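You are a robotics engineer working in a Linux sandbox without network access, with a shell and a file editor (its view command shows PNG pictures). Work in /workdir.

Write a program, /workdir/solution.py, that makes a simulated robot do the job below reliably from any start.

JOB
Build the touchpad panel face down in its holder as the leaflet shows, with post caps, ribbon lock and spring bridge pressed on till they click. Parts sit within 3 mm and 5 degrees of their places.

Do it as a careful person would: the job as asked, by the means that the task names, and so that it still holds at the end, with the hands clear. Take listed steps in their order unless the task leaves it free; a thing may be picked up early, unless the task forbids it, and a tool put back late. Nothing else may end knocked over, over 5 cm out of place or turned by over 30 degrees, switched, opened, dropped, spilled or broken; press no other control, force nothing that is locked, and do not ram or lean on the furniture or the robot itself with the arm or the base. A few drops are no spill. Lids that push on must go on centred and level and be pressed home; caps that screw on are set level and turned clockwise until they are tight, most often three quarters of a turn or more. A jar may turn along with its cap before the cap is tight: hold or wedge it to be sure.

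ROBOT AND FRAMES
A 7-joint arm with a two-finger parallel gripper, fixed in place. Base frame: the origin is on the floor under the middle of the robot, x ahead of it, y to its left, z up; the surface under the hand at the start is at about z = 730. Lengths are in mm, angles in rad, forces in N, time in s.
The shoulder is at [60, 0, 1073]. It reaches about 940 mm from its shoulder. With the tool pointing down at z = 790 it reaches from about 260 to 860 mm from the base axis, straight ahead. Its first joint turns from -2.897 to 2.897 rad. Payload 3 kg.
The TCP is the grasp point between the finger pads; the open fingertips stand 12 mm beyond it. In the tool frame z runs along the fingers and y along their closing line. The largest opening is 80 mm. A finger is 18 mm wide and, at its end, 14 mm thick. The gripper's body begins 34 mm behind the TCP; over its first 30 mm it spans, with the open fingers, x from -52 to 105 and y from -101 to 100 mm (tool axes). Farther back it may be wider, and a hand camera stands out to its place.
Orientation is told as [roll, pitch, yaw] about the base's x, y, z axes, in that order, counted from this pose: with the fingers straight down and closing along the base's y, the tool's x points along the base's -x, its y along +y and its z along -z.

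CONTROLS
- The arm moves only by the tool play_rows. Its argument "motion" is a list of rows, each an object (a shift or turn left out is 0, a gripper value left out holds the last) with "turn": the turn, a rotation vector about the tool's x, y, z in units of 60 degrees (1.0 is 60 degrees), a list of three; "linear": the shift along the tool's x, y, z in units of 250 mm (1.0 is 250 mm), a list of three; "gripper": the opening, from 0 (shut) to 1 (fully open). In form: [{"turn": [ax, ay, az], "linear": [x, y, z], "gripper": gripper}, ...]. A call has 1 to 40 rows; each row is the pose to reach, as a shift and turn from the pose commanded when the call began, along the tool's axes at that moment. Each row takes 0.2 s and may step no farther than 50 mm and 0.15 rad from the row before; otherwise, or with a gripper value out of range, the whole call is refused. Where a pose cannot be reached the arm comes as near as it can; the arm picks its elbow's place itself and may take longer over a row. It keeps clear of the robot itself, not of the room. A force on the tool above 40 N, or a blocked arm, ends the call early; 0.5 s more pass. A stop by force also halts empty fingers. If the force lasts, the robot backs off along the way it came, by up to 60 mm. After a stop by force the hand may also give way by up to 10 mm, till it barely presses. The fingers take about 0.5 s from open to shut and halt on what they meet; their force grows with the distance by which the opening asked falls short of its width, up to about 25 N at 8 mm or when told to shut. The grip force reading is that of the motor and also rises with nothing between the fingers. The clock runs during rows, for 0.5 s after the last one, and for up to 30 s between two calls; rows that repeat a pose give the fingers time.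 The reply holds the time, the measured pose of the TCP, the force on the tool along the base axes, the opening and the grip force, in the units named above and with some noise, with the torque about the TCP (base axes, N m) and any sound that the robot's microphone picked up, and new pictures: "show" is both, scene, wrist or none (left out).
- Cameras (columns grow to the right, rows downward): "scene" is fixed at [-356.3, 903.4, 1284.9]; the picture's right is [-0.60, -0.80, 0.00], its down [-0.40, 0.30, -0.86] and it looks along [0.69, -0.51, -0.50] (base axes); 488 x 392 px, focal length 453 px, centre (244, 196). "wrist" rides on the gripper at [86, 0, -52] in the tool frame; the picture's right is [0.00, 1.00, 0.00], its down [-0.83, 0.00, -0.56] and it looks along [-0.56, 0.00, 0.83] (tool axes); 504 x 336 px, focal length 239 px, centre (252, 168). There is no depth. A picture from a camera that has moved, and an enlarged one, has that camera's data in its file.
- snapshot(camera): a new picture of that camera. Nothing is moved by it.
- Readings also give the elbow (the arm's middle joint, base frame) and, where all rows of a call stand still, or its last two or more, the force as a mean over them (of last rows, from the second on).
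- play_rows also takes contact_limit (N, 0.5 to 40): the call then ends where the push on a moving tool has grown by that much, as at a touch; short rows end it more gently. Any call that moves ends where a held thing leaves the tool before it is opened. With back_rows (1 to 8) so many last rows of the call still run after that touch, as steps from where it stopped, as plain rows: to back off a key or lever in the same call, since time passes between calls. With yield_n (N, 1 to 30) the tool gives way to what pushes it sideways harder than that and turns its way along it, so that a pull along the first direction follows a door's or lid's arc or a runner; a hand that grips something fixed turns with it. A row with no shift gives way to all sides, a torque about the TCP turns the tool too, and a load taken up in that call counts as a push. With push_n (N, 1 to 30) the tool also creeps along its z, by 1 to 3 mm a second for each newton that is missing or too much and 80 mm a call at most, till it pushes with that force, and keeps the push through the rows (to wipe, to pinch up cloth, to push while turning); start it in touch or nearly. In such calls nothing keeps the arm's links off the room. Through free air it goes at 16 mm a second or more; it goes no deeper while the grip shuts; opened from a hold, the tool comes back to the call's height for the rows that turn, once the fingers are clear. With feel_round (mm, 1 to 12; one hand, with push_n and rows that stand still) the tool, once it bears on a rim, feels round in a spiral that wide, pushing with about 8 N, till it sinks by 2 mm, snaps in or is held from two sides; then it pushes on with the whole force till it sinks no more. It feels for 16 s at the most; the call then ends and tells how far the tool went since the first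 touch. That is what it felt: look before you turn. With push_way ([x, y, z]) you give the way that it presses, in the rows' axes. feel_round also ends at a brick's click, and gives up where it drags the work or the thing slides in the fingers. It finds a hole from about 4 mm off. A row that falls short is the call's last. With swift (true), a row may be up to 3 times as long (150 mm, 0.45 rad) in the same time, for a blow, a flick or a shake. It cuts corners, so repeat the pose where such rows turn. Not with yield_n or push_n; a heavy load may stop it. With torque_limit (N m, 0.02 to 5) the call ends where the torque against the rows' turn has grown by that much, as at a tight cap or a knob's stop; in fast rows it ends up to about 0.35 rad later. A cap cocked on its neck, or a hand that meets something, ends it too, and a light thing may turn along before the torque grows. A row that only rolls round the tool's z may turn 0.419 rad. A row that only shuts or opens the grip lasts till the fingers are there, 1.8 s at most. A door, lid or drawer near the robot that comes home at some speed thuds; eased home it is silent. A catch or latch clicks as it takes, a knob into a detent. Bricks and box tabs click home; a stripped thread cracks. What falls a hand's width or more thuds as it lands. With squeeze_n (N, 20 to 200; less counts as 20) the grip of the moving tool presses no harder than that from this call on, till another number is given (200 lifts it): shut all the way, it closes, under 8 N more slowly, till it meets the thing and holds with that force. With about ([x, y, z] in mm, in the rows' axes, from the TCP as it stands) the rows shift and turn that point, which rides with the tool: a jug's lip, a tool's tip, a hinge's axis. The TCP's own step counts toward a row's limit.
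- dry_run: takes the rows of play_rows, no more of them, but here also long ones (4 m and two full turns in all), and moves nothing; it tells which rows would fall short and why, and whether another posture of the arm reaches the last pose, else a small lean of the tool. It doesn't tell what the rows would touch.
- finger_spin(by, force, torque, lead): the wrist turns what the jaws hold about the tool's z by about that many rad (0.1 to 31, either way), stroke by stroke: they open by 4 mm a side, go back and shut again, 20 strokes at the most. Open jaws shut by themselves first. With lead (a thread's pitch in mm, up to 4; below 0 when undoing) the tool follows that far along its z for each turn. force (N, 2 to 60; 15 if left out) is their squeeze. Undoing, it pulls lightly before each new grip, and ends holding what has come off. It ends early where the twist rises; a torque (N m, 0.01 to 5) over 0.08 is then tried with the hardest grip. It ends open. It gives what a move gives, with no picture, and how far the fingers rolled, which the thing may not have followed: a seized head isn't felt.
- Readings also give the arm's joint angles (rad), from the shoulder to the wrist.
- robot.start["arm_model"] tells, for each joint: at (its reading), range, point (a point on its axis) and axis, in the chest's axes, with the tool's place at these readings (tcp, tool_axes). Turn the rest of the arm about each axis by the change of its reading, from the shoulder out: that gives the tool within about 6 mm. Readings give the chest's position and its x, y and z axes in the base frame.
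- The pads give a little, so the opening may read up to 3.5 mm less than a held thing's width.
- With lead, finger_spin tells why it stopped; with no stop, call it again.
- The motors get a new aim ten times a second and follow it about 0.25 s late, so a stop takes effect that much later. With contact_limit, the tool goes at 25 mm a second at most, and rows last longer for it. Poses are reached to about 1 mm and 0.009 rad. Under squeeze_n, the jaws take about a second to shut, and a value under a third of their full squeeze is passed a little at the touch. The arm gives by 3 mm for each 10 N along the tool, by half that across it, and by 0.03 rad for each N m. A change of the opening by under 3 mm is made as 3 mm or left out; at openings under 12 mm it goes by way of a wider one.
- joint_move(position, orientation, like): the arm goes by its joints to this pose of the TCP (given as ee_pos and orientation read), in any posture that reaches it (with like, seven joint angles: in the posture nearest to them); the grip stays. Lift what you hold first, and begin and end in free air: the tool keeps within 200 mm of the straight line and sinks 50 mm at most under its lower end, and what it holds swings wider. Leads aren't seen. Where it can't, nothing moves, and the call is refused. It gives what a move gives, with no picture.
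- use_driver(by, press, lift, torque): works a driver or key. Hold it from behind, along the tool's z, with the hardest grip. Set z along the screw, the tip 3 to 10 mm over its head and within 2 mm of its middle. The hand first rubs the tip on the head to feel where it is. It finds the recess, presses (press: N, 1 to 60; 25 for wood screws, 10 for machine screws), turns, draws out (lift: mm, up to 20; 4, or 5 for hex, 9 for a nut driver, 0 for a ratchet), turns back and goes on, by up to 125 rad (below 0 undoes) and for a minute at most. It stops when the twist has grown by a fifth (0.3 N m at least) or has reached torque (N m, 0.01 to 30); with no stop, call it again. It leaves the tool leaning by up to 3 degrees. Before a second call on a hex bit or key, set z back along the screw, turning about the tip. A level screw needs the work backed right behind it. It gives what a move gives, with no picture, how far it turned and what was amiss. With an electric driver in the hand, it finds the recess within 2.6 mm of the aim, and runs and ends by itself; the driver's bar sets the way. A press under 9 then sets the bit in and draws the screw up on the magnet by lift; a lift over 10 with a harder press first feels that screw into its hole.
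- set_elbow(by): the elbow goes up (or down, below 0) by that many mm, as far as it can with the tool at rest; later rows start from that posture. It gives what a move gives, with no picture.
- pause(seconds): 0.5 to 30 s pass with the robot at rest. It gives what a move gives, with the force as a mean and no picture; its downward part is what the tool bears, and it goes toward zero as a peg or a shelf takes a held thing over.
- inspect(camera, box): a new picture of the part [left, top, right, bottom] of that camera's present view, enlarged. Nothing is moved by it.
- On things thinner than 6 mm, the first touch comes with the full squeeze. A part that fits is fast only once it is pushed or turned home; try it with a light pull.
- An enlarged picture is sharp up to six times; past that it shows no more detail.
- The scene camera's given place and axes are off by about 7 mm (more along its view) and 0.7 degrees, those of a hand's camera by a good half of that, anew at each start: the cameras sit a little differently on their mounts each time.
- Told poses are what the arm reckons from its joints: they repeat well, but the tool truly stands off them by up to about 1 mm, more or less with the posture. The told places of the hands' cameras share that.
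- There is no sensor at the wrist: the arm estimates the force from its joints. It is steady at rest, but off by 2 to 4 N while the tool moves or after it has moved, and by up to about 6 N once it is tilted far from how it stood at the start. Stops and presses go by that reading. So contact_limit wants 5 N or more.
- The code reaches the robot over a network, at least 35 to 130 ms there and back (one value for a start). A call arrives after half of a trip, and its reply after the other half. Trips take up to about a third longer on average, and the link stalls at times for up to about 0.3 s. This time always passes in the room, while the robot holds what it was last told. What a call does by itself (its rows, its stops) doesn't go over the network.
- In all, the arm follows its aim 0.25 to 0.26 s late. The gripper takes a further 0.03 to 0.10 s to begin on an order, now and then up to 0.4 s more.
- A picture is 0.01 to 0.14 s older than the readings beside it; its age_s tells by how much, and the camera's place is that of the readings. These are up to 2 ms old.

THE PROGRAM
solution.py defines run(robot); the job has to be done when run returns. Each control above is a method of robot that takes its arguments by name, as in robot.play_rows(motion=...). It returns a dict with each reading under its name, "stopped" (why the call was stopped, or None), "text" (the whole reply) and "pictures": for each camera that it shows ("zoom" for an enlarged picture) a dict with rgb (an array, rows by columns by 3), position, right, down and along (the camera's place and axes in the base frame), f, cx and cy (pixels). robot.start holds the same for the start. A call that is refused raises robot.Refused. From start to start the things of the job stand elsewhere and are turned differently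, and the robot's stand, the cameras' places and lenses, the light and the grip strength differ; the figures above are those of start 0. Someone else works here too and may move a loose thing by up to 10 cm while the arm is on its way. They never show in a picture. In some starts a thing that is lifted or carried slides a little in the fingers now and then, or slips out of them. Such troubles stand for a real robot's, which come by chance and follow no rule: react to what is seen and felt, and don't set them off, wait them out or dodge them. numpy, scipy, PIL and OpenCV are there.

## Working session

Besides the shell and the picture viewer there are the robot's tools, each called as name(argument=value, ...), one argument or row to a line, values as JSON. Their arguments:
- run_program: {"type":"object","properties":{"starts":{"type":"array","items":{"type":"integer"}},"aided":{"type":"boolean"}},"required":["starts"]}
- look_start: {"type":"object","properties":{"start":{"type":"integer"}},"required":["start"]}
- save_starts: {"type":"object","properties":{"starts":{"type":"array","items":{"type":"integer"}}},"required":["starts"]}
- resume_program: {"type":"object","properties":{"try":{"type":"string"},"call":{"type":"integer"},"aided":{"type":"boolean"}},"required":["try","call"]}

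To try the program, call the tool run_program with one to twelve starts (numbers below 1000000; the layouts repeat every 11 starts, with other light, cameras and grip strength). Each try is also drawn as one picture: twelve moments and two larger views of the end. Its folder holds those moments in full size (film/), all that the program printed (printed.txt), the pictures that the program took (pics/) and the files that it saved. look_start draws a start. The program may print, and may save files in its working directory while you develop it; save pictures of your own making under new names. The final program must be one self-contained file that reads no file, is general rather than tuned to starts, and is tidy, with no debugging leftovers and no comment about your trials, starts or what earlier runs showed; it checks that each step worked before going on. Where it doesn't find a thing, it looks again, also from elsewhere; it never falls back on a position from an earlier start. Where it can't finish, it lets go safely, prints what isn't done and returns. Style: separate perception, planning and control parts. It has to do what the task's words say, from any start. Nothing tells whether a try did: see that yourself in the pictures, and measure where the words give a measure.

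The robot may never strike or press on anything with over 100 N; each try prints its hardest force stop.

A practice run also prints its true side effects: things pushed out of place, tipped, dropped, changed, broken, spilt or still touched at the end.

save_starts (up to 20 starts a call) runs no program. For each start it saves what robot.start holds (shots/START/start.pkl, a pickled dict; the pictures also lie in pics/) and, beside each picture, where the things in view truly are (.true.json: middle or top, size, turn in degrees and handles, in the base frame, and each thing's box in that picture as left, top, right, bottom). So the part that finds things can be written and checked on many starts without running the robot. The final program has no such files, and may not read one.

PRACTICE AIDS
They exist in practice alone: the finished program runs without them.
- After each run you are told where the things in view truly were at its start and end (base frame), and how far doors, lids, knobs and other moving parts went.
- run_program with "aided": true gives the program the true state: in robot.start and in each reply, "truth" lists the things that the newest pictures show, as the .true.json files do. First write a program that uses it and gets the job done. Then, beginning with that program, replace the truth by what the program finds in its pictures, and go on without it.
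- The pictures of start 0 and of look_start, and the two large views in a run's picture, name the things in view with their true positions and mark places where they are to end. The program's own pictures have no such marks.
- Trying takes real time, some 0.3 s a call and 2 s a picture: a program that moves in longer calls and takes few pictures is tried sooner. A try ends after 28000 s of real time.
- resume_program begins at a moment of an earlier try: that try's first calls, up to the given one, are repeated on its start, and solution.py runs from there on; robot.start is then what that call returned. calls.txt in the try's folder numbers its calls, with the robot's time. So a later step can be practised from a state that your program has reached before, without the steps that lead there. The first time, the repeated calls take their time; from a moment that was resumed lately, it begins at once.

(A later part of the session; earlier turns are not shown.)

```bash
cd /workdir; cat src/e_finder.py
```

```text
# ---------------------------------------------------------------------------
# Perception: finding things on the table
# ---------------------------------------------------------------------------

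COLOUR_SOFTNESS = np.array([0.12, 0.06, 0.2], np.float32)


def in_range(tones, colour):
    low, high = np.array(colour, np.float32).T
    return np.clip(np.minimum(tones - low, high - tones) / COLOUR_SOFTNESS + 0.5, 0, 1).min(-1)


def table_tone(picture, frame):
    """The table's colour, from a band round the holder."""
    band = np.vstack([mark(Outline(0, 0, 330 + k, 180 + k), -HOLDER_HEIGHT, 10).edges[:, :3] for k in (0, 30, 60)])
    band = apply(frame, band)
    band = band[unobstructed(picture, band, [picture.hand])]
    return tuple(np.median(sample(picture.tones, picture.project(band)[None])[0], axis=0))


@lru_cache(maxsize=16)
def relative_tones(picture, table):
    """The picture's tones less those that the table has in it."""
    tones = picture.tones - table
    bare = in_range(tones, BARE) > 0.5
    return tones - np.median(tones[bare], axis=0) if bare.mean() > 0.1 else tones


def silhouette(picture, things):
    """The pixels that the (shape, pose) pairs cover."""
    mask = np.zeros(picture.rgb.shape[:2], np.uint8)
    for shape, place in things:
        for points in shape.rims:
            points = apply(place, points)
            points = points[picture.depth(points) > 10]
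            if len(points) > 2:
                corners = np.round(8 * (picture.project(points) - 0.5)).astype(np.int32)
                cv2.fillConvexPoly(mask, cv2.convexHull(corners), 1, shift=3)
    return mask


def grown(mask, pixels):
    return (cv2.distanceTransform(1 - mask, cv2.DIST_L2, 3) <= pixels).astype(np.uint8)


class Plan:
    """A picture redrawn as seen from straight above, over a square round a place."""

    def __init__(self, picture, place, reach, step, covered):
        self.place, self.step = place, step
        self.ticks = np.arange(-reach, reach + step / 2, step)
        x, y = np.meshgrid(self.ticks, self.ticks)
        points = apply(place, np.dstack([x, y, np.zeros_like(x)]))
        self.pixels = np.clip(picture.project(points), -9, 9999)
        self.seen = (picture.holds(self.pixels, 1) * (1 - sample(covered, self.pixels))).astype(np.float32)

    def draw(self, image):
        return sample(image, self.pixels) * self.seen

    def stencil(self, yaw, inner, outer=(), middle=(0, 0)):
        """The cells that lie in an outline of the inner size but not in one of the outer size."""
        half = int(np.ceil((norm(inner) / 2 + norm(middle)) / self.step))
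        x, y = np.meshgrid(*[np.arange(-half, half + 1) * self.step] * 2)
        along = x * np.cos(yaw) + y * np.sin(yaw) - middle[0]
        across = y * np.cos(yaw) - x * np.sin(yaw) - middle[1]

        def cover(size):
            depth = (size[0] / 2 - np.hypot(along, across) if len(size) == 1 else
                     np.minimum(size[0] / 2 - np.abs(along), size[1] / 2 - np.abs(across)))
            return np.clip(depth / self.step + 0.5, 0, 1)

        return (cover(inner) - (cover(outer) if len(outer) else 0)).astype(np.float32)

    def mean(self, drawing, stencil, unseen):
        """The drawing's mean under the stencil, at each cell. Hidden cells count as unseen."""
        return unseen + cv2.filter2D(drawing - unseen * self.seen, -1, stencil / stencil.sum(),
                                     borderType=cv2.BORDER_CONSTANT)

    def peaks(self, scores, yaws, least, apart, most):
        """The best poses, given a map of scores for each yaw."""
        best, turns = np.max(scores, axis=0), np.argmax(scores, axis=0)
        found = []
        while len(found) < most and best.max() > least:
            row, column = np.unravel_index(best.argmax(), best.shape)
            found.append((best.max(), self.place @ level_pose(*self.ticks[[column, row]], 0, yaws[turns[row, column]])))
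            cv2.circle(best, (int(column), int(row)), int(apart / self.step), -1, -1)
        return found


def spot_frame(picture, table_z, near, reach):
    """A rough pose of the frame, or None. It is light, with dark windows and a dark border."""
    plan = Plan(picture, level_pose(*near, table_z + HOLDER_HEIGHT + 5), reach, 5, silhouette(picture, [picture.hand]))
    light = plan.draw(picture.tones[..., 2])
    yaws, scores = np.arange(0, 2 * np.pi, np.pi / 24), []
    for yaw in yaws:
        floor = np.minimum(*(plan.mean(light, plan.stencil(yaw, (250, 18), middle=(0, y)), 0) for y in (-46, 46)))
        floor = np.minimum(floor, plan.mean(light, plan.stencil(yaw, (36, 60), middle=(54, 0)), 0))
        dark = [plan.mean(light, plan.stencil(yaw, size, middle=middle), 9) for size, middle in (
            ((70, 36), (-20, 0)), ((18, 40), (99, 0)), ((280, 8), (0, -69)), ((280, 8), (0, 69)))]
        scores.append(floor - (np.max(dark, axis=0) + np.mean(dark, axis=0)) / 2)
    found = plan.peaks(scores, yaws, 0.25, 100, 1)
    return shifted(found[0][1], (0, 0, -5)) if found else None


def find_leaflet(picture, tones, bench):
    """Poses, if any, of the leaflet's foot: a long light edge behind the frame, with the table before it."""
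    plan = Plan(picture, bench @ pose((0, 230, 4)), 480, 4, silhouette(picture, [picture.hand]))
    bare = plan.draw(in_range(tones, BARE))
    yaws, scores = np.radians(np.arange(-30, 31, 2)), []
    for yaw in yaws:
        sheet = plan.mean(bare, plan.stencil(yaw, (LEAFLET_WIDTH, 60), middle=(0, 30)), 0.5)
        front = plan.mean(bare, plan.stencil(yaw, (LEAFLET_WIDTH, 20), middle=(0, -10)), 0.5)
        sides = sum(plan.mean(bare, plan.stencil(yaw, (40, 30), middle=(side * (LEAFLET_WIDTH / 2 + 25), 15)), 0.5)
                    for side in (-1, 1))
        scores.append((front - sheet + 0.15 * (sides - 1)) * (np.abs(plan.ticks) < 150)[:, None])
    return [fit_leaflet([picture], shifted(place, -4 * UP)).pose for _, place in plan.peaks(scores, yaws, 0.45, 30, 2)]


def fit_leaflet(pictures, place):
    """The sighting of the leaflet's foot, near this place, that agrees best with all the pictures."""
    seen = fit_together(pictures, SHEET, place @ SHEET_PLACE, (6, 3, 0.3, 0.005, 0.001, 0.015), pivot=place)
    fitted = seen.pose @ inverse(SHEET_PLACE)
    return replace(seen, pose=level_pose(*fitted[:2, 3], place[2, 3], yaw_of(fitted)))


@dataclass(eq=False)
class Item:
    """A part where it was seen. Merit tells, from 0 to 1, how well it matched.
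    An item that is only thought of at this place names the one that it was."""
    kind: Kind
    pose: np.ndarray
    merit: float = 1.0
    was: "Item" = None

    @property
    def solid(self):
        return self.kind.shape, self.pose

    @property
    def base(self):
        """The axes at the middle of what is now its underside."""
        return self.pose @ inverse(self.kind.lie)

    @property
    def middle(self):
        return self.base @ pose(self.kind.height / 2 * UP)

    def overlaps(self, other, slack=3):
        return any(np.all(np.abs(apply(inverse(a.base), b.base[:3, 3])[:2]) < a.kind.size / 2 + slack)
                   for a, b in ((self, other), (other, self)))


def patch_share(picture, tones, place, tell):
    """How much of a patch on a part has the patch's colour."""
    outline, z, colour = tell
    points = apply(place, mark(outline, z, 2).edges[:, :3])
    shares = in_range(sample(tones, picture.project(points)[None])[0], colour)
    return np.where(unobstructed(picture, points, [picture.hand]), shares, 0.3).mean()


def appraise(picture, tones, kind, guess, spread, blockers, covered):
    """Fits a part near the guess and tells how well its edges, colour and surroundings match."""
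    seen, sureness = fit(picture, kind.shape, guess, spread, blockers), 1.0
    if kind.tell:
        ends = [seen.pose, seen.pose @ level_pose(0, 0, 0, np.pi)]
        shares = [patch_share(picture, tones, end, kind.tell) for end in ends]
        seen = fit(picture, kind.shape, ends[np.argmax(shares)], spread / 2, blockers)
        sureness = np.clip(0.5 + np.ptp(shares), 0, 1)
    scale = picture.scale(seen.pose[:3, 3])
    mask = silhouette(picture, [(kind.shape, seen.pose)])
    inside = (mask > 0) & (covered == 0)
    ring = (grown(mask, 2 + 6 * scale) > grown(mask, 1 + scale)) & (covered == 0)
    if not inside.any() or not ring.any():
        return Item(kind, guess, 0)
    rims = apply(seen.pose, np.vstack(kind.shape.rims))
    shown = unobstructed(picture, rims[::len(rims) // 100 + 1], blockers).mean()
    colour = in_range(tones[inside], kind.colour).mean()
    around = in_range(tones[ring], BARE).mean()
    merit = seen.support * np.sqrt(colour * shown) * around * sureness
    item = Item(kind, level_pose(*seen.pose[:2, 3], guess[2, 3], yaw_of(seen.pose)), merit)
    item.dbg = np.round((seen.support, colour, around, shown, sureness, scale), 2)  #DBG
    return item


def find_parts(picture, tones, kind, place, reach, blockers, most, hints=()):
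    """The parts of a kind that stand on the table within reach of the place, or at the hinted poses. Best first."""
    covered = grown(silhouette(picture, blockers), 2)
    size = kind.size if kind.turns else kind.size[:1]
    step = float(np.clip(min(size) / 7, 2, 6))
    level, slack = (3, 4) if min(size) > 40 else (kind.height / 2, 0.6 * kind.height)
    plan = Plan(picture, shifted(place, (0, 0, level)), reach, step, covered)
    key, bare = plan.draw(in_range(tones, kind.colour)), plan.draw(in_range(tones, BARE))
    around = (bare + plan.seen - key) / 2
    yaws = np.linspace(0, np.pi, 18, endpoint=False) if kind.turns else np.zeros(1)
    scores = [plan.mean(key, plan.stencil(yaw, size), 0.3)
              + plan.mean(around, plan.stencil(yaw, size + slack + 16, size + slack), 0.6) - 1 for yaw in yaws]
    spread = np.array([step, step, 0.2, 0.002, 0.002, 0.06 if kind.turns else 1e-4])
    guesses = [guess @ pose((along, 0, -level)) for _, guess in plan.peaks(scores, yaws, 0.35, max(size) / 2 + 8, most)
               for along in (range(-45, 46, 15) if max(size) > 150 else (0,))]
    items = [appraise(picture, tones, kind, guess, spread, blockers, covered) for guess in [*guesses, *hints]]
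    return sorted(items, key=lambda item: -item.merit)


def coil_contrast(picture, item):
    """How much the lightness varies up the side of a round part that faces the camera."""
    toward = unit((picture.eye - item.pose[:3, 3]) * [1, 1, 0])
    columns = [apply(pose(item.pose[:3, 3], (0, 0, turn)), 6 * toward) for turn in (-0.5, 0, 0.5)]
    points = np.array(columns)[:, None] + np.linspace(2.5, 13.5, 30)[:, None] * UP
    return sample(picture.tones[..., 2], picture.project(points)).std(1).mean()


# ---------------------------------------------------------------------------
# Perception: finding a part that fell, which may lie any way up and on anything
# ---------------------------------------------------------------------------

def support_heights(points, things, lowest):
    """The top of the highest solid under each point."""
    heights = np.full(len(points), lowest)
    for shape, place in things:
        local = apply(inverse(place), points)
        for solid in shape.solids:
            over = np.all((local[:, :2] > solid[:2]) & (local[:, :2] < solid[3:5]), axis=1)
            heights[over] = np.maximum(heights[over], place[2, 3] + solid[5])
    return heights


def attitudes(kind):
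    """Turns to try for a kind: all round, and for the larger ones also aslant."""
    yaws = np.linspace(0, 2 * np.pi / kind.turns, 48 // kind.turns, endpoint=False) if kind.turns else [0]
    slants = [(0, 0, 0)] + ([(x, y, 0) for x, y in product((-0.25, 0, 0.25), repeat=2) if x or y] if kind.span > 20 else [])
    return [level_pose(0, 0, 0, yaw) @ pose(turn=slant) @ pose(-kind.height / 2 * UP) @ kind.lie
            for yaw in yaws for slant in slants]


def scan(picture, kind, middles):
    """Tries the kind with its middle at each of the points. Gives the best attitude and its score for each."""
    tried, centre = attitudes(kind), middles.mean(0)
    scores = np.zeros((len(tried), len(middles)))
    for row, attitude in zip(scores, tried):
        place = shifted(attitude, centre)
        edges = visible_edges(picture, kind.shape, place, (), 70)
        if len(edges[0]) > 10:
            points, _, normals = edge_frames(picture, place, *edges)
            row[:] = edge_evidence(picture, picture.project(middles[:, None] + (points - centre)), normals).mean(1)
    return [tried[k] for k in scores.argmax(0)], scores.max(0)


def home_in(pictures, item, spread, blockers):
    """Fits the item to the pictures, from coarse to fine."""
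    for pixels, share in ((35, 1.0), (50, 1.0), (90, 0.6), (200, 0.3)):
        views = [picture.reduced(pixels / item.kind.span / picture.scale(item.pose[:3, 3])) for picture in pictures]
        seen = fit_together(views, item.kind.shape, item.pose, share * spread, blockers, item.middle)
        item = Item(item.kind, seen.pose)
    return seen


class World:
    """What is known of the table. The bench axes lie on the table under the frame, y away from the robot."""
    LEAST_MERIT = 0.3

    def __init__(self, frame, table):
        self.frame, self.table = frame, table
        self.leaflet = None
        self.seen_low, self.seen_high = np.array([-250.0, -100.0]), np.array([250.0, 250.0])
        self.loose, self.built = [], []
        self.taken = []  # items thought of at places that proved to be no good

    @property
    def table_z(self):
        return self.frame[2, 3] - HOLDER_HEIGHT

    @property
    def bench(self):
        facing = self.frame[:2, 1] @ self.frame[:2, 3] > 0
        return level_pose(*self.frame[:2, 3], self.table_z, yaw_of(self.frame) + (0 if facing else np.pi))

    def backdrop(self):
        return [] if self.leaflet is None else [(SHEET, self.leaflet @ SHEET_PLACE), (STAND, self.leaflet)]

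    def fixtures(self):
        return [(HOLDER, self.frame), (FRAME, self.frame)] + [item.solid for item in self.built] + self.backdrop()

    def walls(self):
        """Where no table was seen beside or behind, a wall is assumed."""
        (left, _), (right, back) = self.seen_low, self.seen_high
        solids = [[left - 999, -999, 0, left, 999, 999, 0], [right, -999, 0, 1999, 999, 999, 0],
                  [-999, max(back, 300), 0, 999, 1999, 999, 0]]
        return Shape(solids=np.array(solids)), self.bench

    def obstacles(self, but=None):
        """All that is in the hand's way, the item aside."""
        others = [item.solid for item in self.loose if but is None or item not in (but, but.was)]
        return [(shape.deepened, place) for shape, place in others + self.fixtures() + [self.walls()]]

    def chart(self, picture):
        """Notes how far the table goes."""
        tones = relative_tones(picture, self.table)
        bare = cv2.erode((in_range(tones, BARE) > 0.5).astype(np.uint8), np.ones((3, 3)))
        points = picture.on_level(np.argwhere(bare[::3, ::3])[:, ::-1] * 3 + 0.5, self.table_z)
        points = points[(picture.depth(points) > 0) & (norm(points - picture.eye, 1) < 2.2 * (picture.eye[2] - self.table_z))]
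        if len(points) > 200:
            points = np.sort(apply(inverse(self.bench), points)[:, :2], axis=0)
            self.seen_low, self.seen_high = np.minimum(self.seen_low, points[10]), np.maximum(self.seen_high, points[-10])

    def locate_leaflet(self, pictures):
        """Notes where the leaflet stands. Its corners may be hidden, so each picture only makes proposals."""
        guesses = [guess for picture in pictures
                   for guess in find_leaflet(picture, relative_tones(picture, self.table), self.bench)]
        if self.leaflet is not None:
            guesses.append(shifted(self.leaflet, (self.table_z - self.leaflet[2, 3]) * UP))
        if guesses:
            best = max((fit_leaflet(pictures, guess) for guess in guesses), key=lambda seen: seen.support)
            self.leaflet = fit_leaflet(pictures, best.pose).pose

    def find_again(self, picture, item, reach):
        """The item as this picture shows it, within reach of where it was; or None.
        The spring is told from a spacer only at the place that the camera was aimed at."""
        kind = FROM_AFAR.get(item.kind, item.kind)
        blockers = self.fixtures() + [other.solid for other in self.loose if other is not item] + [picture.hand]
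        found = find_parts(picture, relative_tones(picture, self.table), kind, item.pose, reach, blockers, 3,
                           [item.pose])
        dbg('again', kind.name, reach, [(round(gap(i.pose, item.pose), 1), round(i.merit, 2), getattr(i, 'dbg', 0)) for i in found])  #DBG
        if not found or found[0].merit < self.LEAST_MERIT:
            return None
        if kind is SPACER and gap(found[0].pose, item.pose) < 20:
            dbg('coil', round(coil_contrast(picture, found[0]), 3))  #DBG
            kind = SPRING if coil_contrast(picture, found[0]) > 0.1 else SPACER
        spread = [1, 1, 0.1, 0.001, 0.001, 0.02 if kind.turns else 1e-4]
        seen = fit(picture, kind.shape, found[0].pose, spread, blockers).pose
        return Item(kind, level_pose(*seen[:2, 3], self.table_z, yaw_of(seen)), found[0].merit)

    def take_stock(self, pictures, kinds, reachable):
        """Finds the loose parts afresh: one for each of the kinds, and any more that match well."""
        views = [(picture, relative_tones(picture, self.table)) for picture in pictures]
        self.loose = []
        wanted = self.lacking(kinds)
        for kind in sorted(wanted, key=lambda kind: -kind.size.prod()):
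            blockers = self.fixtures() + [item.solid for item in self.loose]
            found = []
            for picture, tones in views:
                middle = level_pose(*picture.on_level(picture.centre, self.table_z), yaw_of(picture.tool))
                found += find_parts(picture, tones, kind, middle, 400, blockers + [picture.hand], wanted[kind] + 1)
            kept = []
            for item in sorted(found, key=lambda item: 0.2 * (gap(item.pose, self.frame) / 600) ** 2 - item.merit):
                if (item.merit > (self.LEAST_MERIT if len(kept) < wanted[kind] else 0.5) and reachable(item.pose[:3, 3])
                        and not any(item.overlaps(other, 12) for other in kept)
                        and not any(item.overlaps(other) for other in self.loose)):
                    kept.append(item)
            self.loose += kept
            dbg('stock', kind.name, [(apply(inverse(self.bench), i.pose[:3, 3])[:2].round().tolist(), round(i.merit, 2)) for i in kept])  #DBG

    def lacking(self, kinds):
        """How many loose parts of each kind, as it looks from afar, are still to be found for these."""
        def count(kinds):
            return Counter(FROM_AFAR.get(kind, kind) for kind in kinds)

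        return count(kinds) - count(item.kind for item in self.loose)

    def is_on_table(self, item):
        return tilt_of(item.base) < 0.06 and abs(item.base[2, 3] - self.table_z) < 2.5

    def level_under(self, points):
        return support_heights(points, [(HOLDER, self.frame)] + [item.solid for item in self.built], self.table_z)

    def guess_fallen(self, picture, kind, near, reach, most):
        """Rough poses of an unaccounted part near a point: the best few for each way that it may lie."""
        picture = picture.reduced(32 / kind.span / picture.scale(near))
        step = 1.3 / picture.scale(near)
        spots = near + np.array(list(product(*[np.arange(-reach, reach + step, step)] * 2, [0])))
        spots[:, 2] = self.level_under(spots)
        alike = [item.solid for item in self.loose + self.built if item.kind.colour == kind.colour]
        known = silhouette(picture, alike + self.backdrop() + [picture.hand])
        key = in_range(relative_tones(picture, self.table), kind.vivid or kind.colour) * (1 - known)
        pixels = picture.project(spots + kind.height / 2 * UP)
        colour = map_coordinates(cv2.blur(key, (11, 11)), pixels.T[::-1], order=1)
        kept = np.argsort(-colour)[:min((colour > 0.25).sum(), 20000)]
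        guesses = []
        for lying in kind.lies if len(kept) else ():
            middles = spots[kept] + lying.height / 2 * UP
            turns, scores = scan(picture, lying, middles)
            scores *= np.sqrt(colour[kept])
            for _ in range(most):
                best = scores.argmax()
                if scores[best] > 0.1:
                    guesses.append(Item(lying, shifted(turns[best], middles[best]), scores[best]))
                scores[norm(middles - middles[best], 1) < kind.span / 4] = 0
        return guesses

    def weigh(self, pictures, guess):
        """The best fit that the guess leads to, with either end first, lying level or aslant."""
        kind, items = guess.kind, []
        blockers = self.fixtures() + [item.solid for item in self.loose]
        slack, turn = 0.08 * kind.span, 0.12 if kind.turns else 1e-4
        for end in (0, np.pi) if kind.turns == 1 else (0,):
            aslant = guess.base @ level_pose(0, 0, 0, end)
            level = level_pose(*guess.middle[:2, 3], self.level_under(guess.middle[None, :3, 3])[0], yaw_of(aslant))
            for base, spread, odds in ((level, (slack, slack, 0.3, 0.005, 0.005, turn), 1.0),
                                       (aslant, (slack, slack, slack + 2, 0.15, 0.15, turn), 0.85)):
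                seen = home_in(pictures, Item(kind, base @ kind.lie), np.array(spread), blockers)
                item = Item(kind, seen.pose)
                colour = np.mean([self.colour_share(picture, item, kind.vivid or kind.colour) for picture in pictures])
                shown = seen.count / (seen.count + 12 * len(pictures))
                room = min(distance(item.middle[None, :3, 3], *thing) for thing in blockers)
                item.merit = odds * seen.support * shown * np.sqrt(colour) * np.clip((room + 1) / 5, 0, 1)
                item.dbg = round(float(seen.support), 2), seen.count, round(float(colour), 2), odds, round(float(room), 1)  #DBG
                items.append(item)
        return max(items, key=lambda item: item.merit)

    def shows(self, pictures, item, raised):
        """Whether the pictures show a part in this place, or raised over it by no more than this."""
        kind, middle = item.kind, shifted(item.pose, raised / 2 * UP)
        spread = (1, 1, 1 + raised / 2, 0.01, 0.01, 0.01 if kind.turns else 1e-4)
        seen = fit_together(pictures, kind.shape, middle, spread, [other.solid for other in self.built])
        rims = apply(middle, np.vstack(kind.shape.rims))
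        in_view = max((picture.holds(picture.project(rims)).mean() for picture in pictures), default=0)
        colour = max((self.colour_share(picture, Item(kind, seen.pose), kind.colour) for picture in pictures), default=0)
        under = max((fit_together(pictures, *other.solid, ON_LEVEL).support
                     for other in self.built if other.kind is kind.hides), default=0)
        dbg('placed', twist_of(inverse(item.pose) @ seen.pose), round(seen.support, 2), seen.count, round(in_view, 2), round(colour, 2), round(under, 2), err(item))  #DBG
        return (seen.support > 0.58 and in_view > 0.7 and colour > 0.3 and under < 0.55
                and not differ(middle, seen.pose, 2.8, 2.2 + raised / 2, 0.06))

    def colour_share(self, picture, item, colour):
        inside = silhouette(picture, [item.solid]) > silhouette(picture, [picture.hand])
        return in_range(relative_tones(picture, self.table)[inside], colour).mean() if inside.any() else 0.0
```

```bash
cd /workdir; cat src/f_planning.py src/g_control.py
```

```text
# ---------------------------------------------------------------------------
# Planning: the arm's postures
# ---------------------------------------------------------------------------

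class Kinematics:
    """Postures with the elbow straight over the line from the shoulder to the hand."""
    MOVING = [0, 1, 3, 4, 5, 6]
    LEAST_ELBOW_BEND = 0.6

    def __init__(self, start):
        model = start["arm_model"]
        chest = pose(start["chest position"])
        chest[:3, :3] = np.transpose(start["chest axes"])
        tool = pose(model["tcp"])
        tool[:3, :3] = Rotation.from_matrix(np.transpose(model["tool_axes"])).as_matrix()
        self.tool = chest @ tool
        self.home = np.array(model["at"])
        self.limits = np.array(model["range"]) + [0.04, -0.04]
        self.limits[3, 0] = self.LEAST_ELBOW_BEND
        self.points = apply(chest, model["point"])
        self.axes = unit(np.array(model["axis"]) @ chest[:3, :3].T)
        self.shoulder = self.points[0]
        self.wrist = apply(inverse(self.tool), self.points[5])
        self.span = norm(np.diff(self.points[[1, 3, 5]], axis=0), 1).sum()

    def forward(self, joints):
        """The tool's pose, and a point and the axis of each joint."""
        turns = Rotation.from_rotvec(self.axes * (joints - self.home)[:, None]).as_matrix()
        motion, points, axes = np.eye(4), [], []
        for point, axis, turn in zip(self.points, self.axes, turns):
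            points.append(apply(motion, point))
            axes.append(motion[:3, :3] @ axis)
            step = np.eye(4)
            step[:3, :3], step[:3, 3] = turn, point - turn @ point
            motion = motion @ step
        return motion @ self.tool, np.array(points), np.array(axes)

    def bearing(self, position):
        return np.arctan2(position[1] - self.shoulder[1], position[0] - self.shoulder[0])

    def distance(self, position):
        return norm(np.asarray(position)[:2] - self.shoulder[:2])

    def may_reach(self, position):
        return self.distance(position) < 900

    def spans(self, target):
        """Whether the stretched arm is long enough. The wrist lies on a circle round the tool's axis."""
        shoulder = apply(inverse(target), self.shoulder)
        return np.hypot(norm(shoulder[:2]) - norm(self.wrist[:2]), shoulder[2] - self.wrist[2]) < self.span

    def solve(self, target):
        """The joint angles for this pose of the tool, or None."""
        if not self.spans(target):
            return None
        bearing = self.bearing(target[:3, 3])
        joints = np.array([bearing, 0.4, 0, 1.6, 0, np.pi - 2, wrap(bearing - yaw_of(target), -3.93)])
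        for _ in range(25):
            tool, points, axes = self.forward(joints)
            error = np.r_[(target[:3, 3] - tool[:3, 3]) / 300, turn_of(target @ inverse(tool))]
            if norm(error) < 1e-3:
                inside = np.all((joints > self.limits[:, 0]) & (joints < self.limits[:, 1]))
                return joints if inside else None
            rates = np.c_[np.cross(axes, tool[:3, 3] - points) / 300, axes][self.MOVING].T
            step = np.linalg.solve(rates.T @ rates + 1e-4 * np.eye(6), rates.T @ error)
            joints[self.MOVING] += step * min(1, 0.6 / norm(step))
            joints[3] = max(joints[3], self.LEAST_ELBOW_BEND - 0.05)
        return None


# ---------------------------------------------------------------------------
# Planning: grasps and routes
# ---------------------------------------------------------------------------

class NoWay(Failure):
    """The hand cannot get there."""


APPROACH = pose((0, 0, -65))
RELEASE = 7.0
NO_LOAD = np.zeros((0, 3))
CLUTTER_HEIGHT = 26.0
CROWDING = 8.0  # the cost of leaving the hand just a millimetre of room


@dataclass
class Grasp:
    """The tool's pose in a part's frame, the part's pose in the tool's frame once the
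    fingers have shut, the width between them then, and the opening to come with."""
    tool: np.ndarray
    held: np.ndarray
    width: float
    opening: float


def squared(kind, turn):
    """The turn that shutting the fingers brings a grasp to, with the width and length of what they hold there."""
    if not kind.turns:
        return turn, kind.grip.width, kind.grip.length
    quarters = round(turn / (np.pi / 2))
    return (quarters * np.pi / 2, *np.roll([kind.grip.width, kind.grip.length], quarters))


def grasp_on(kind, turn=0.0, lean=0.0, offset=0.0, roll=0.0, short=0.0, rise=0.0, spare=14.0):
    """The kind's grip, turned about the vertical and leaning about the closing line. It may come offset along
    that line and rolled out of it (shutting takes out both), short of the middle by a share, higher up,
    and with less of the opening to spare."""
    def tool(turn, roll):
        pads = inverse(kind.lie) @ level_pose(kind.grip.x, 0, tips + 6, kind.grip.turn + np.pi / 2 + turn)
        leaning = tool_pose((-np.sign(lean) * short * min(length, 30), 0, 0), 0, lean)
        return pads @ leaning @ pose(turn=(roll, 0, 0)) @ pose((0, 0, -6))

    square, width, length = squared(kind, turn)
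    cos, sin = np.cos(turn - square), abs(np.sin(turn - square))
    needed = min(width * cos + length * sin, (width + 18 * sin) / cos) + 2 * abs(offset)
    opening = needed + np.clip(80 - needed, 5, spare)
    dip = abs(roll) * (opening / 2 + 14) + roll * offset + 9 * abs(np.sin(lean)) - 6 * (1 - np.cos(lean))
    tips = max(kind.grip.tips + rise, kind.grip.floor + dip)
    return Grasp(tool(turn, roll) @ pose((0, offset, 0)), inverse(tool(square, 0)), width, opening)


def skew_penalty(kind, turn):
    """How far a turn of the grip is from the plain one; infinite where the part would spin out of it."""
    square, width, length = squared(kind, turn)
    skew = abs(turn - square)
    if skew > 0.5 * np.arctan2(length, width):
        return np.inf
    return 2 * skew * (1 + kind.size.max() / 60) + (width != kind.grip.width)


def grasp_choices(kind, turns):
    """The arguments for grasp_on with their penalties, from the plain grasp to ever more crooked ones."""
    leans, rolls = np.arange(-8, 9) * 0.1, np.arange(-3, 4) * 0.06
    offsets = np.array([0, 3, -3, 6, -6, 12, -12, 18, -18, 24, -24])
    options = [turns, leans, offsets, rolls, (0, 0.25), (0, 3), (12, 5)]
    penalties = sum(np.ix_([skew_penalty(kind, turn) for turn in turns], 2 * np.abs(leans), np.abs(offsets) / 20,
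                           8 * np.abs(rolls), (0, 1), (0, 1), (0, 1)))
    for index in zip(*np.unravel_index(np.argsort(penalties, axis=None, kind="stable"), penalties.shape)):
        yield penalties[index], [option[k] for option, k in zip(options, index)]


class Planner:
    """Chooses grasps and routes that the arm reaches and that keep it clear of all that is known."""

    def __init__(self, kinematics, world, mount):
        self.kinematics, self.world, self.mount = kinematics, world, mount
        self.hand = hand_body(mount).skin

    @property
    def tall(self):
        return self.world.backdrop() + [self.world.walls()]

    def clearance(self, joints, opening, obstacles, load=NO_LOAD, flying=False, most=15.0):
        """The gap round the hand, the forearm and the load (points in the tool's frame). In flight
        all of them are to stay over whatever may stand on the table; else the fingers may touch it."""
        tool, pivots, _ = self.kinematics.forward(joints)
        points = apply(tool, np.vstack([self.hand, fingers(round(opening)).skin, load]))
        forearm = np.linspace(pivots[3], pivots[5], 6)
        lowest = points[:, 2].min() - CLUTTER_HEIGHT if flying else points[:len(self.hand), 2].min() - 3
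        return min([lowest - self.world.table_z] + [distance(points, *thing, most) for thing in obstacles]
                   + [distance(forearm, *thing, most + 70) - 70 for thing in self.tall])

    def stance(self, tool, opening, obstacles, load=NO_LOAD):
        """The cost of coming to this pose along the fingers, infinite where that cannot be done."""
        there = self.kinematics.solve(tool)
        room = 0 if there is None else self.clearance(there, opening, obstacles, load)
        before = self.kinematics.solve(tool @ APPROACH) if room > 0.5 else None
        if before is None:
            return np.inf
        room = min(room, self.clearance(there + 0.3 * (before - there), opening, obstacles),
                   self.clearance(before, 80, obstacles, flying=True))
        return 0.3 * abs(there[6]) + 0.5 * abs(there[4]) + CROWDING / room if room > 0.5 else np.inf

    def all_round(self, item, count):
        """Turns of the item's grip, starting from one that is square to the item, or to the table."""
        first = 0 if item.kind.turns else yaw_of(self.world.bench) - yaw_of(item.base)
        return first + np.arange(count) * 2 * np.pi / count

    def to_seat(self, item, seat):
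        """The best upright grasp of the item, with its pose on the seat; or None."""
        kind, obstacles = item.kind, self.world.obstacles(but=item)
        grasps = [grasp_on(kind, turn) for turn in self.all_round(item, 2 if kind.turns else 24)]
        options = sorted(((self.stance(item.pose @ grasp.tool, grasp.opening, obstacles), grasp) for grasp in grasps),
                         key=lambda option: option[0])
        plans = [(np.inf, None, None)]
        for cost, grasp in options[:2 if kind.turns else 1]:
            ends = {0: np.arange(4) * np.pi / 2 - yaw_of(grasp.tool), 1: [0], 2: [0, np.pi]}[kind.turns]
            for goal in (seat @ level_pose(0, 0, 0, end) for end in ends if cost < np.inf):
                release = self.stance(goal @ grasp.tool, grasp.width + RELEASE, obstacles)
                plans.append((cost + 2 * release, grasp, goal))
        cost, grasp, goal = min(plans, key=lambda plan: plan[0])
        return (grasp, goal) if cost < np.inf else None

    def any_grasp(self, item):
        """The least crooked grasp of an item that cannot be taken upright, or None."""
        kind, obstacles = item.kind, self.world.obstacles(but=item)
        least, best = 12.0, None
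        for penalty, choice in islice(grasp_choices(kind, self.all_round(item, 48)), 100000):
            if penalty + 1 > least:
                break
            grasp = grasp_on(kind, *choice)
            tool = item.pose @ grasp.tool
            if grasp.opening > 80 or not self.kinematics.spans(tool):
                continue
            swept, room = apply(tool, sweep(round(grasp.opening))), CROWDING / (least - penalty)
            points = apply(tool, np.vstack([fingers(round(grasp.opening)).skin[::3], self.hand[::11]]))
            met = next((k for k, thing in enumerate(obstacles)
                        if distance(points, *thing, 9) < room or distance(swept, *thing, 1) < 0.5), None)
            if met is not None:
                obstacles.insert(0, obstacles.pop(met))  # it is likely to be in the next one's way, too
                continue
            cost = penalty + self.stance(tool, grasp.opening, obstacles)
            if cost < least:
                least, best = cost, grasp
                best.dbg = np.round(choice, 2).tolist(), round(float(cost), 1)  #DBG
        return best

    def dragging(self, item):
        """For an item that is hemmed in: where to set the shut fingertips on its top, and the shift
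        that takes it to where it can be gripped. None where there is no such way."""
        obstacles, skin = self.world.obstacles(but=item), apply(item.pose, item.kind.shape.skin)
        top, upper = skin[skin[:, 2] > skin[:, 2].max() - 1].mean(0), skin[skin[:, 2] > skin[:, 2].min() + 3]
        grasps = [grasp_on(item.kind, turn) for turn in self.all_round(item, 4)]
        touches = [tool_pose(top + 12 * UP, yaw_of(self.world.frame) + turn) for turn in np.arange(8) * np.pi / 4]
        for length, heading in product((20, 35, 50), yaw_of(self.world.frame) + np.arange(16) * np.pi / 8):
            way = length * np.array([np.cos(heading), np.sin(heading), 0])
            path = np.vstack([upper + share * way for share in (0.25, 0.5, 0.75, 1)])
            if (min(distance(path, *thing, 1) for thing in obstacles) > 0
                    and any(self.stance(shifted(item.pose, way) @ grasp.tool, grasp.opening, obstacles) < 4 for grasp in grasps)):
                for touch in touches:
                    if all(self.stance(shifted(touch, share * way), 0, obstacles) < 9 for share in (0, 0.5, 1)):
                        return touch, way
        return None

    def tipping(self, item, least=1.02):
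        """For a fallen item on the table: a grasp that leans one way, and the pose to let go of it in, with the
        hand leaning the other way. From there it drops over toward upright. None where there is no room."""
        kind, obstacles = item.kind, self.world.obstacles(but=item)
        plans = [(least, None, None)]
        for turn in self.all_round(item, 2 if kind.turns else 8):
            grasps = [grasp_on(kind, turn, lean) for lean in np.arange(-15, 16) * 0.05]
            grasps = [grasp for grasp in grasps if self.stance(item.pose @ grasp.tool, grasp.opening, obstacles) < 8]
            for first, last in product(grasps[:1] + grasps[-1:], repeat=2):
                tipped = item.pose @ last.tool @ first.held
                tipped = shifted(tipped, (self.world.table_z - apply(tipped, kind.shape.skin)[:, 2].min()) * UP)
                plans.append((tilt_of(item.pose) - tilt_of(tipped), first, tipped))
        _, grasp, tipped = max(plans, key=lambda plan: plan[0])
        return None if grasp is None else (grasp, tipped)

    def free_places(self, item, grasp):
        """The item as it could be set down on the table from this grasp, nearest first."""
        kind, bench, obstacles = item.kind, self.world.bench, self.world.obstacles(but=item)
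        in_the_way = obstacles + [other.solid for other in self.world.taken]
        grid = apply(bench, [(x, y, 0) for x in range(-400, 401, 20) for y in range(-160, 161, 20)])
        for position in sorted(grid, key=lambda position: norm(position - item.pose[:3, 3])):
            if self.kinematics.distance(position) > 770:
                continue
            swing = self.kinematics.bearing(position) - self.kinematics.bearing(item.pose[:3, 3])
            for turn in (0, -0.6, 0.6, -1.2, 1.2) if kind.turns else (0,):
                moved = Item(kind, level_pose(*position, yaw_of(item.base) + swing + turn) @ kind.lie, was=item)
                skin = apply(moved.pose, kind.shape.skin)
                if (apply(inverse(bench), skin)[:, 1].min() > self.world.seen_low[1] + 20
                        and all(distance(skin, *thing) > (45 if kind.upright else 12) for thing in in_the_way)
                        and self.stance(moved.pose @ inverse(grasp.held), grasp.opening, obstacles) < 4.5):
                    yield moved

    def resting_place(self, item, grasp, seat):
        """A free place from where the item can go to the seat or, if it has fallen over, be stood up; or None."""
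        refused, apart = [], 45 if item.kind.span < 60 else 5
        untried = (moved for moved in self.free_places(item, grasp)
                   if all(differ(other.base, moved.base, apart, 1, 0.3) for other in refused))
        for moved in islice(untried, 80):
            if self.tipping(moved, 1.12) if item.kind.upright else self.to_seat(moved, seat):
                return moved.pose
            refused.append(moved)
        return None

    def viewpoints(self, point, height):
        """Poses, with the fingers about this high over the point, that give a free view of it from different sides."""
        obstacles = self.world.obstacles()
        for turn in (0.7, -0.7, 2.1, -2.1, 0, np.pi):
            aimed = tool_pose(point + height * UP, self.kinematics.bearing(point) + turn) @ pose((0.67 * height - 51, 0, 0))
            for tool in (self.raised(aimed, rise, pull) for rise, pull in ((0, 0), (30, 60), (60, 140))):
                camera, joints = tool @ self.mount, self.kinematics.solve(tool)
                way = unit(camera[:3, 3] - point)
                sight = np.linspace(point + 14 * way, camera[:3, 3], 50)
                if (joints is not None and way @ camera[:3, 2] < -0.9 and self.clearance(joints, 80, obstacles) > 10
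                        and min(distance(sight, *thing) for thing in obstacles) > 0):
                    yield tool
                    break

    def route(self, joints, target, opening, obstacles, load=NO_LOAD):
        """Poses with their postures, to be gone through by the joints, that lead to the target."""
        def room(posture):
            return self.clearance(posture, opening, obstacles, load, flying=True)

        def length(leg):
            return np.abs(stops[leg[1]][1] - stops[leg[0]][1]) @ [40, 35, 25, 25, 10, 12, 6]

        @lru_cache(maxsize=None)
        def is_clear(leg):
            between = np.linspace(stops[leg[0]][1], stops[leg[1]][1], int(length(leg)) + 3)
            return all(room(posture) >= margin for posture in between[1:])

        start, goal = self.kinematics.forward(joints)[0], self.kinematics.solve(target)
        if goal is None:
            raise NoWay("a pose is out of reach")
        margin = np.clip(min(room(joints), room(goal)) - 2, 0.5, 9)
        stops = [(start, joints), (target, goal)]
        if is_clear((0, 1)):
            return stops[1:]
        if room(goal) >= margin:
            vias = [via for share in (0, 0.5, 1) for via in self.round_about(blend(start, target, share))]
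            stops += [(via, posture) for via in vias if (posture := self.kinematics.solve(via)) is not None]
        detours = [[(0, a), (a, 1)] if a == b else [(0, a), (b, 1), (a, b)]
                   for a, b in product(range(2, len(stops)), repeat=2)]
        for legs in sorted(detours, key=lambda legs: sum(10 + length(leg) for leg in legs)):
            if all(map(is_clear, legs)):
                return [stops[end] for _, end in legs[:1] + legs[2:] + legs[1:2]]
        raise NoWay("there is no clear way")

    def round_about(self, tool):
        """Poses over and round this one, for a detour."""
        over = [self.raised(tool, rise, pull) for rise, pull in ((40, 0), (90, 0), (60, 100), (150, 60), (200, 160))]
        headings = yaw_of(self.world.bench) + np.arange(8) * np.pi / 4
        return over + [shifted(tool, (120 * np.cos(heading), 120 * np.sin(heading), 30)) for heading in headings]

    def raised(self, tool, rise, pull):
        """The pose lifted, and drawn toward the robot as far as that leaves room."""
        bearing = self.kinematics.bearing(tool[:3, 3])
        pull = min(pull, self.kinematics.distance(tool[:3, 3]) - 380)
        return shifted(tool, (-pull * np.cos(bearing), -pull * np.sin(bearing), rise))

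# ---------------------------------------------------------------------------
# Control
# ---------------------------------------------------------------------------

class Arm:
    """The robot's controls in terms of poses. Rows are laid out from the measured
    pose, so each call also takes out what the one before fell short by."""

    def __init__(self, robot):
        self.robot = robot
        self.clicks = 0
        self.note(robot.start)
        self.mount = inverse(self.pose) @ told_camera(robot.start["pictures"]["wrist"])

    def call(self, control, **arguments):
        try:
            return getattr(self.robot, control)(**arguments)
        except self.robot.Refused as refusal:
            raise Failure(f"{control} was refused: {refusal}") from refusal

    def note(self, reply):
        self.reply = reply
        self.clicks += re.search(r"heard:.*\b(snap|click)", reply["text"]) is not None
        turn = Rotation.from_euler("xyz", reply["orientation"]).as_rotvec()
        self.pose = pose(reply["ee_pos"], turn) @ FINGERS_DOWN
        self.joints = np.array(reply["joint angles"])
        self.opening = reply["opening"]
        self.force = np.array(reply["wrist_force"])
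        return reply

    def play(self, poses, opening=None, **options):
        rows = []
        for target in poses:
            change = inverse(self.pose) @ target
            row = {"linear": (change[:3, 3] / 250).tolist(), "turn": (turn_of(change) / (np.pi / 3)).tolist()}
            if opening is not None:
                row["gripper"] = float(np.clip(opening / 80, 0, 1))
            rows.append(row)
        return self.note(self.call("play_rows", motion=rows, **options))

    def move(self, target, step=30.0, rest=1, opening=None, **options):
        """Goes straight to the target, by at most step mm a row."""
        change = inverse(self.pose) @ target
        count = int(np.clip(max(norm(change[:3, 3]) / step, norm(turn_of(change)) / 0.12) + 1, 1, 40 - rest))
        poses = [blend(self.pose, target, k / count) for k in range(1, count + 1)]
        return self.play(poses + [target] * rest, opening, **options)

    def shift(self, by, **options):
        return self.move(shifted(self.pose, by), **options)

    def trim(self, target, point, tries=3):
        """The arm reaches its aim only to about a millimetre. This corrects the aim
        till the point (in the tool's frame) is as near its place as the arm can get."""
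        for attempt in range(tries):
            miss = apply(inverse(self.pose) @ target, point) - point
            turn = turn_of(inverse(self.pose) @ target)
            miss[2] = 0
            miss[np.abs(miss) < 0.35 + 0.05 * attempt] = 0
            turn[np.abs(turn) < 0.005 + 0.001 * attempt] = 0
            if not miss.any() and not turn.any():
                return
            self.play([self.pose @ pose(point + miss, turn) @ pose(-point)] * 2)

    def grip(self, opening):
        return self.play([self.pose] * 2, opening)

    def shut(self):
        """Shuts the fingers softly, and then fully unless they have met something that is fixed. Tells whether they did."""
        before = self.force
        self.play([self.pose] * 2, 0, squeeze_n=20)
        dbg('soft', self.opening, (self.force - before).round(1), self.reply['stopped'] or '')  #DBG
        if norm(self.force - before) > 14:
            return False
        return not self.note(self.call("play_rows", motion=[{"gripper": 0.0}], squeeze_n=200))["stopped"]

    def swing(self, target, joints):
        """Goes to the target by the joints, in the posture given."""
        angles = Rotation.from_matrix((target @ FINGERS_DOWN)[:3, :3]).as_euler("xyz")
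        return self.note(self.call("joint_move", position=target[:3, 3].tolist(), orientation=angles.tolist(),
                                   like=joints.tolist()))

    def push(self, force, rows, by=(0, 0, 0), **options):
        """Presses straight down with this force, and meanwhile shifts by this."""
        down = (-UP @ self.pose[:3, :3]).tolist()
        poses = [shifted(self.pose, part) for part in np.linspace((0, 0, 0), by, rows)]
        return self.play(poses, push_n=force, push_way=down, **options)

    def ease(self, force):
        """Takes a push off again: the arm has given way to it."""
        self.shift(0.27 * force * UP, step=4, rest=0)

    def draw_back(self, by, **options):
        self.move(self.pose @ pose((0, 0, -by)), step=12, **options)

    def settle(self):
        self.play([self.pose])

    def look(self, point=None, half=56):
        """A picture from the wrist, enlarged round a point if one is given."""
        if point is None or half > 160:
            raw = self.call("snapshot", camera="wrist")["pictures"]["wrist"]
        else:
            whole = Picture(self.robot.start["pictures"]["wrist"], self.mount, self.pose, self.opening)
            size = np.array([1.5 * half, half])
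            middle = np.clip(whole.project(point), size, whole.rgb.shape[1::-1] - size)
            box = np.r_[middle - size, middle + size].astype(int).tolist()
            raw = self.call("inspect", camera="wrist", box=box)["pictures"]["zoom"]
        return Picture(raw, self.mount, self.pose, self.opening)

    def look_from_scene(self):
        raw = self.call("snapshot", camera="scene")["pictures"]["scene"]
        return Picture(raw, inverse(self.pose) @ told_camera(raw), self.pose, self.opening)
```

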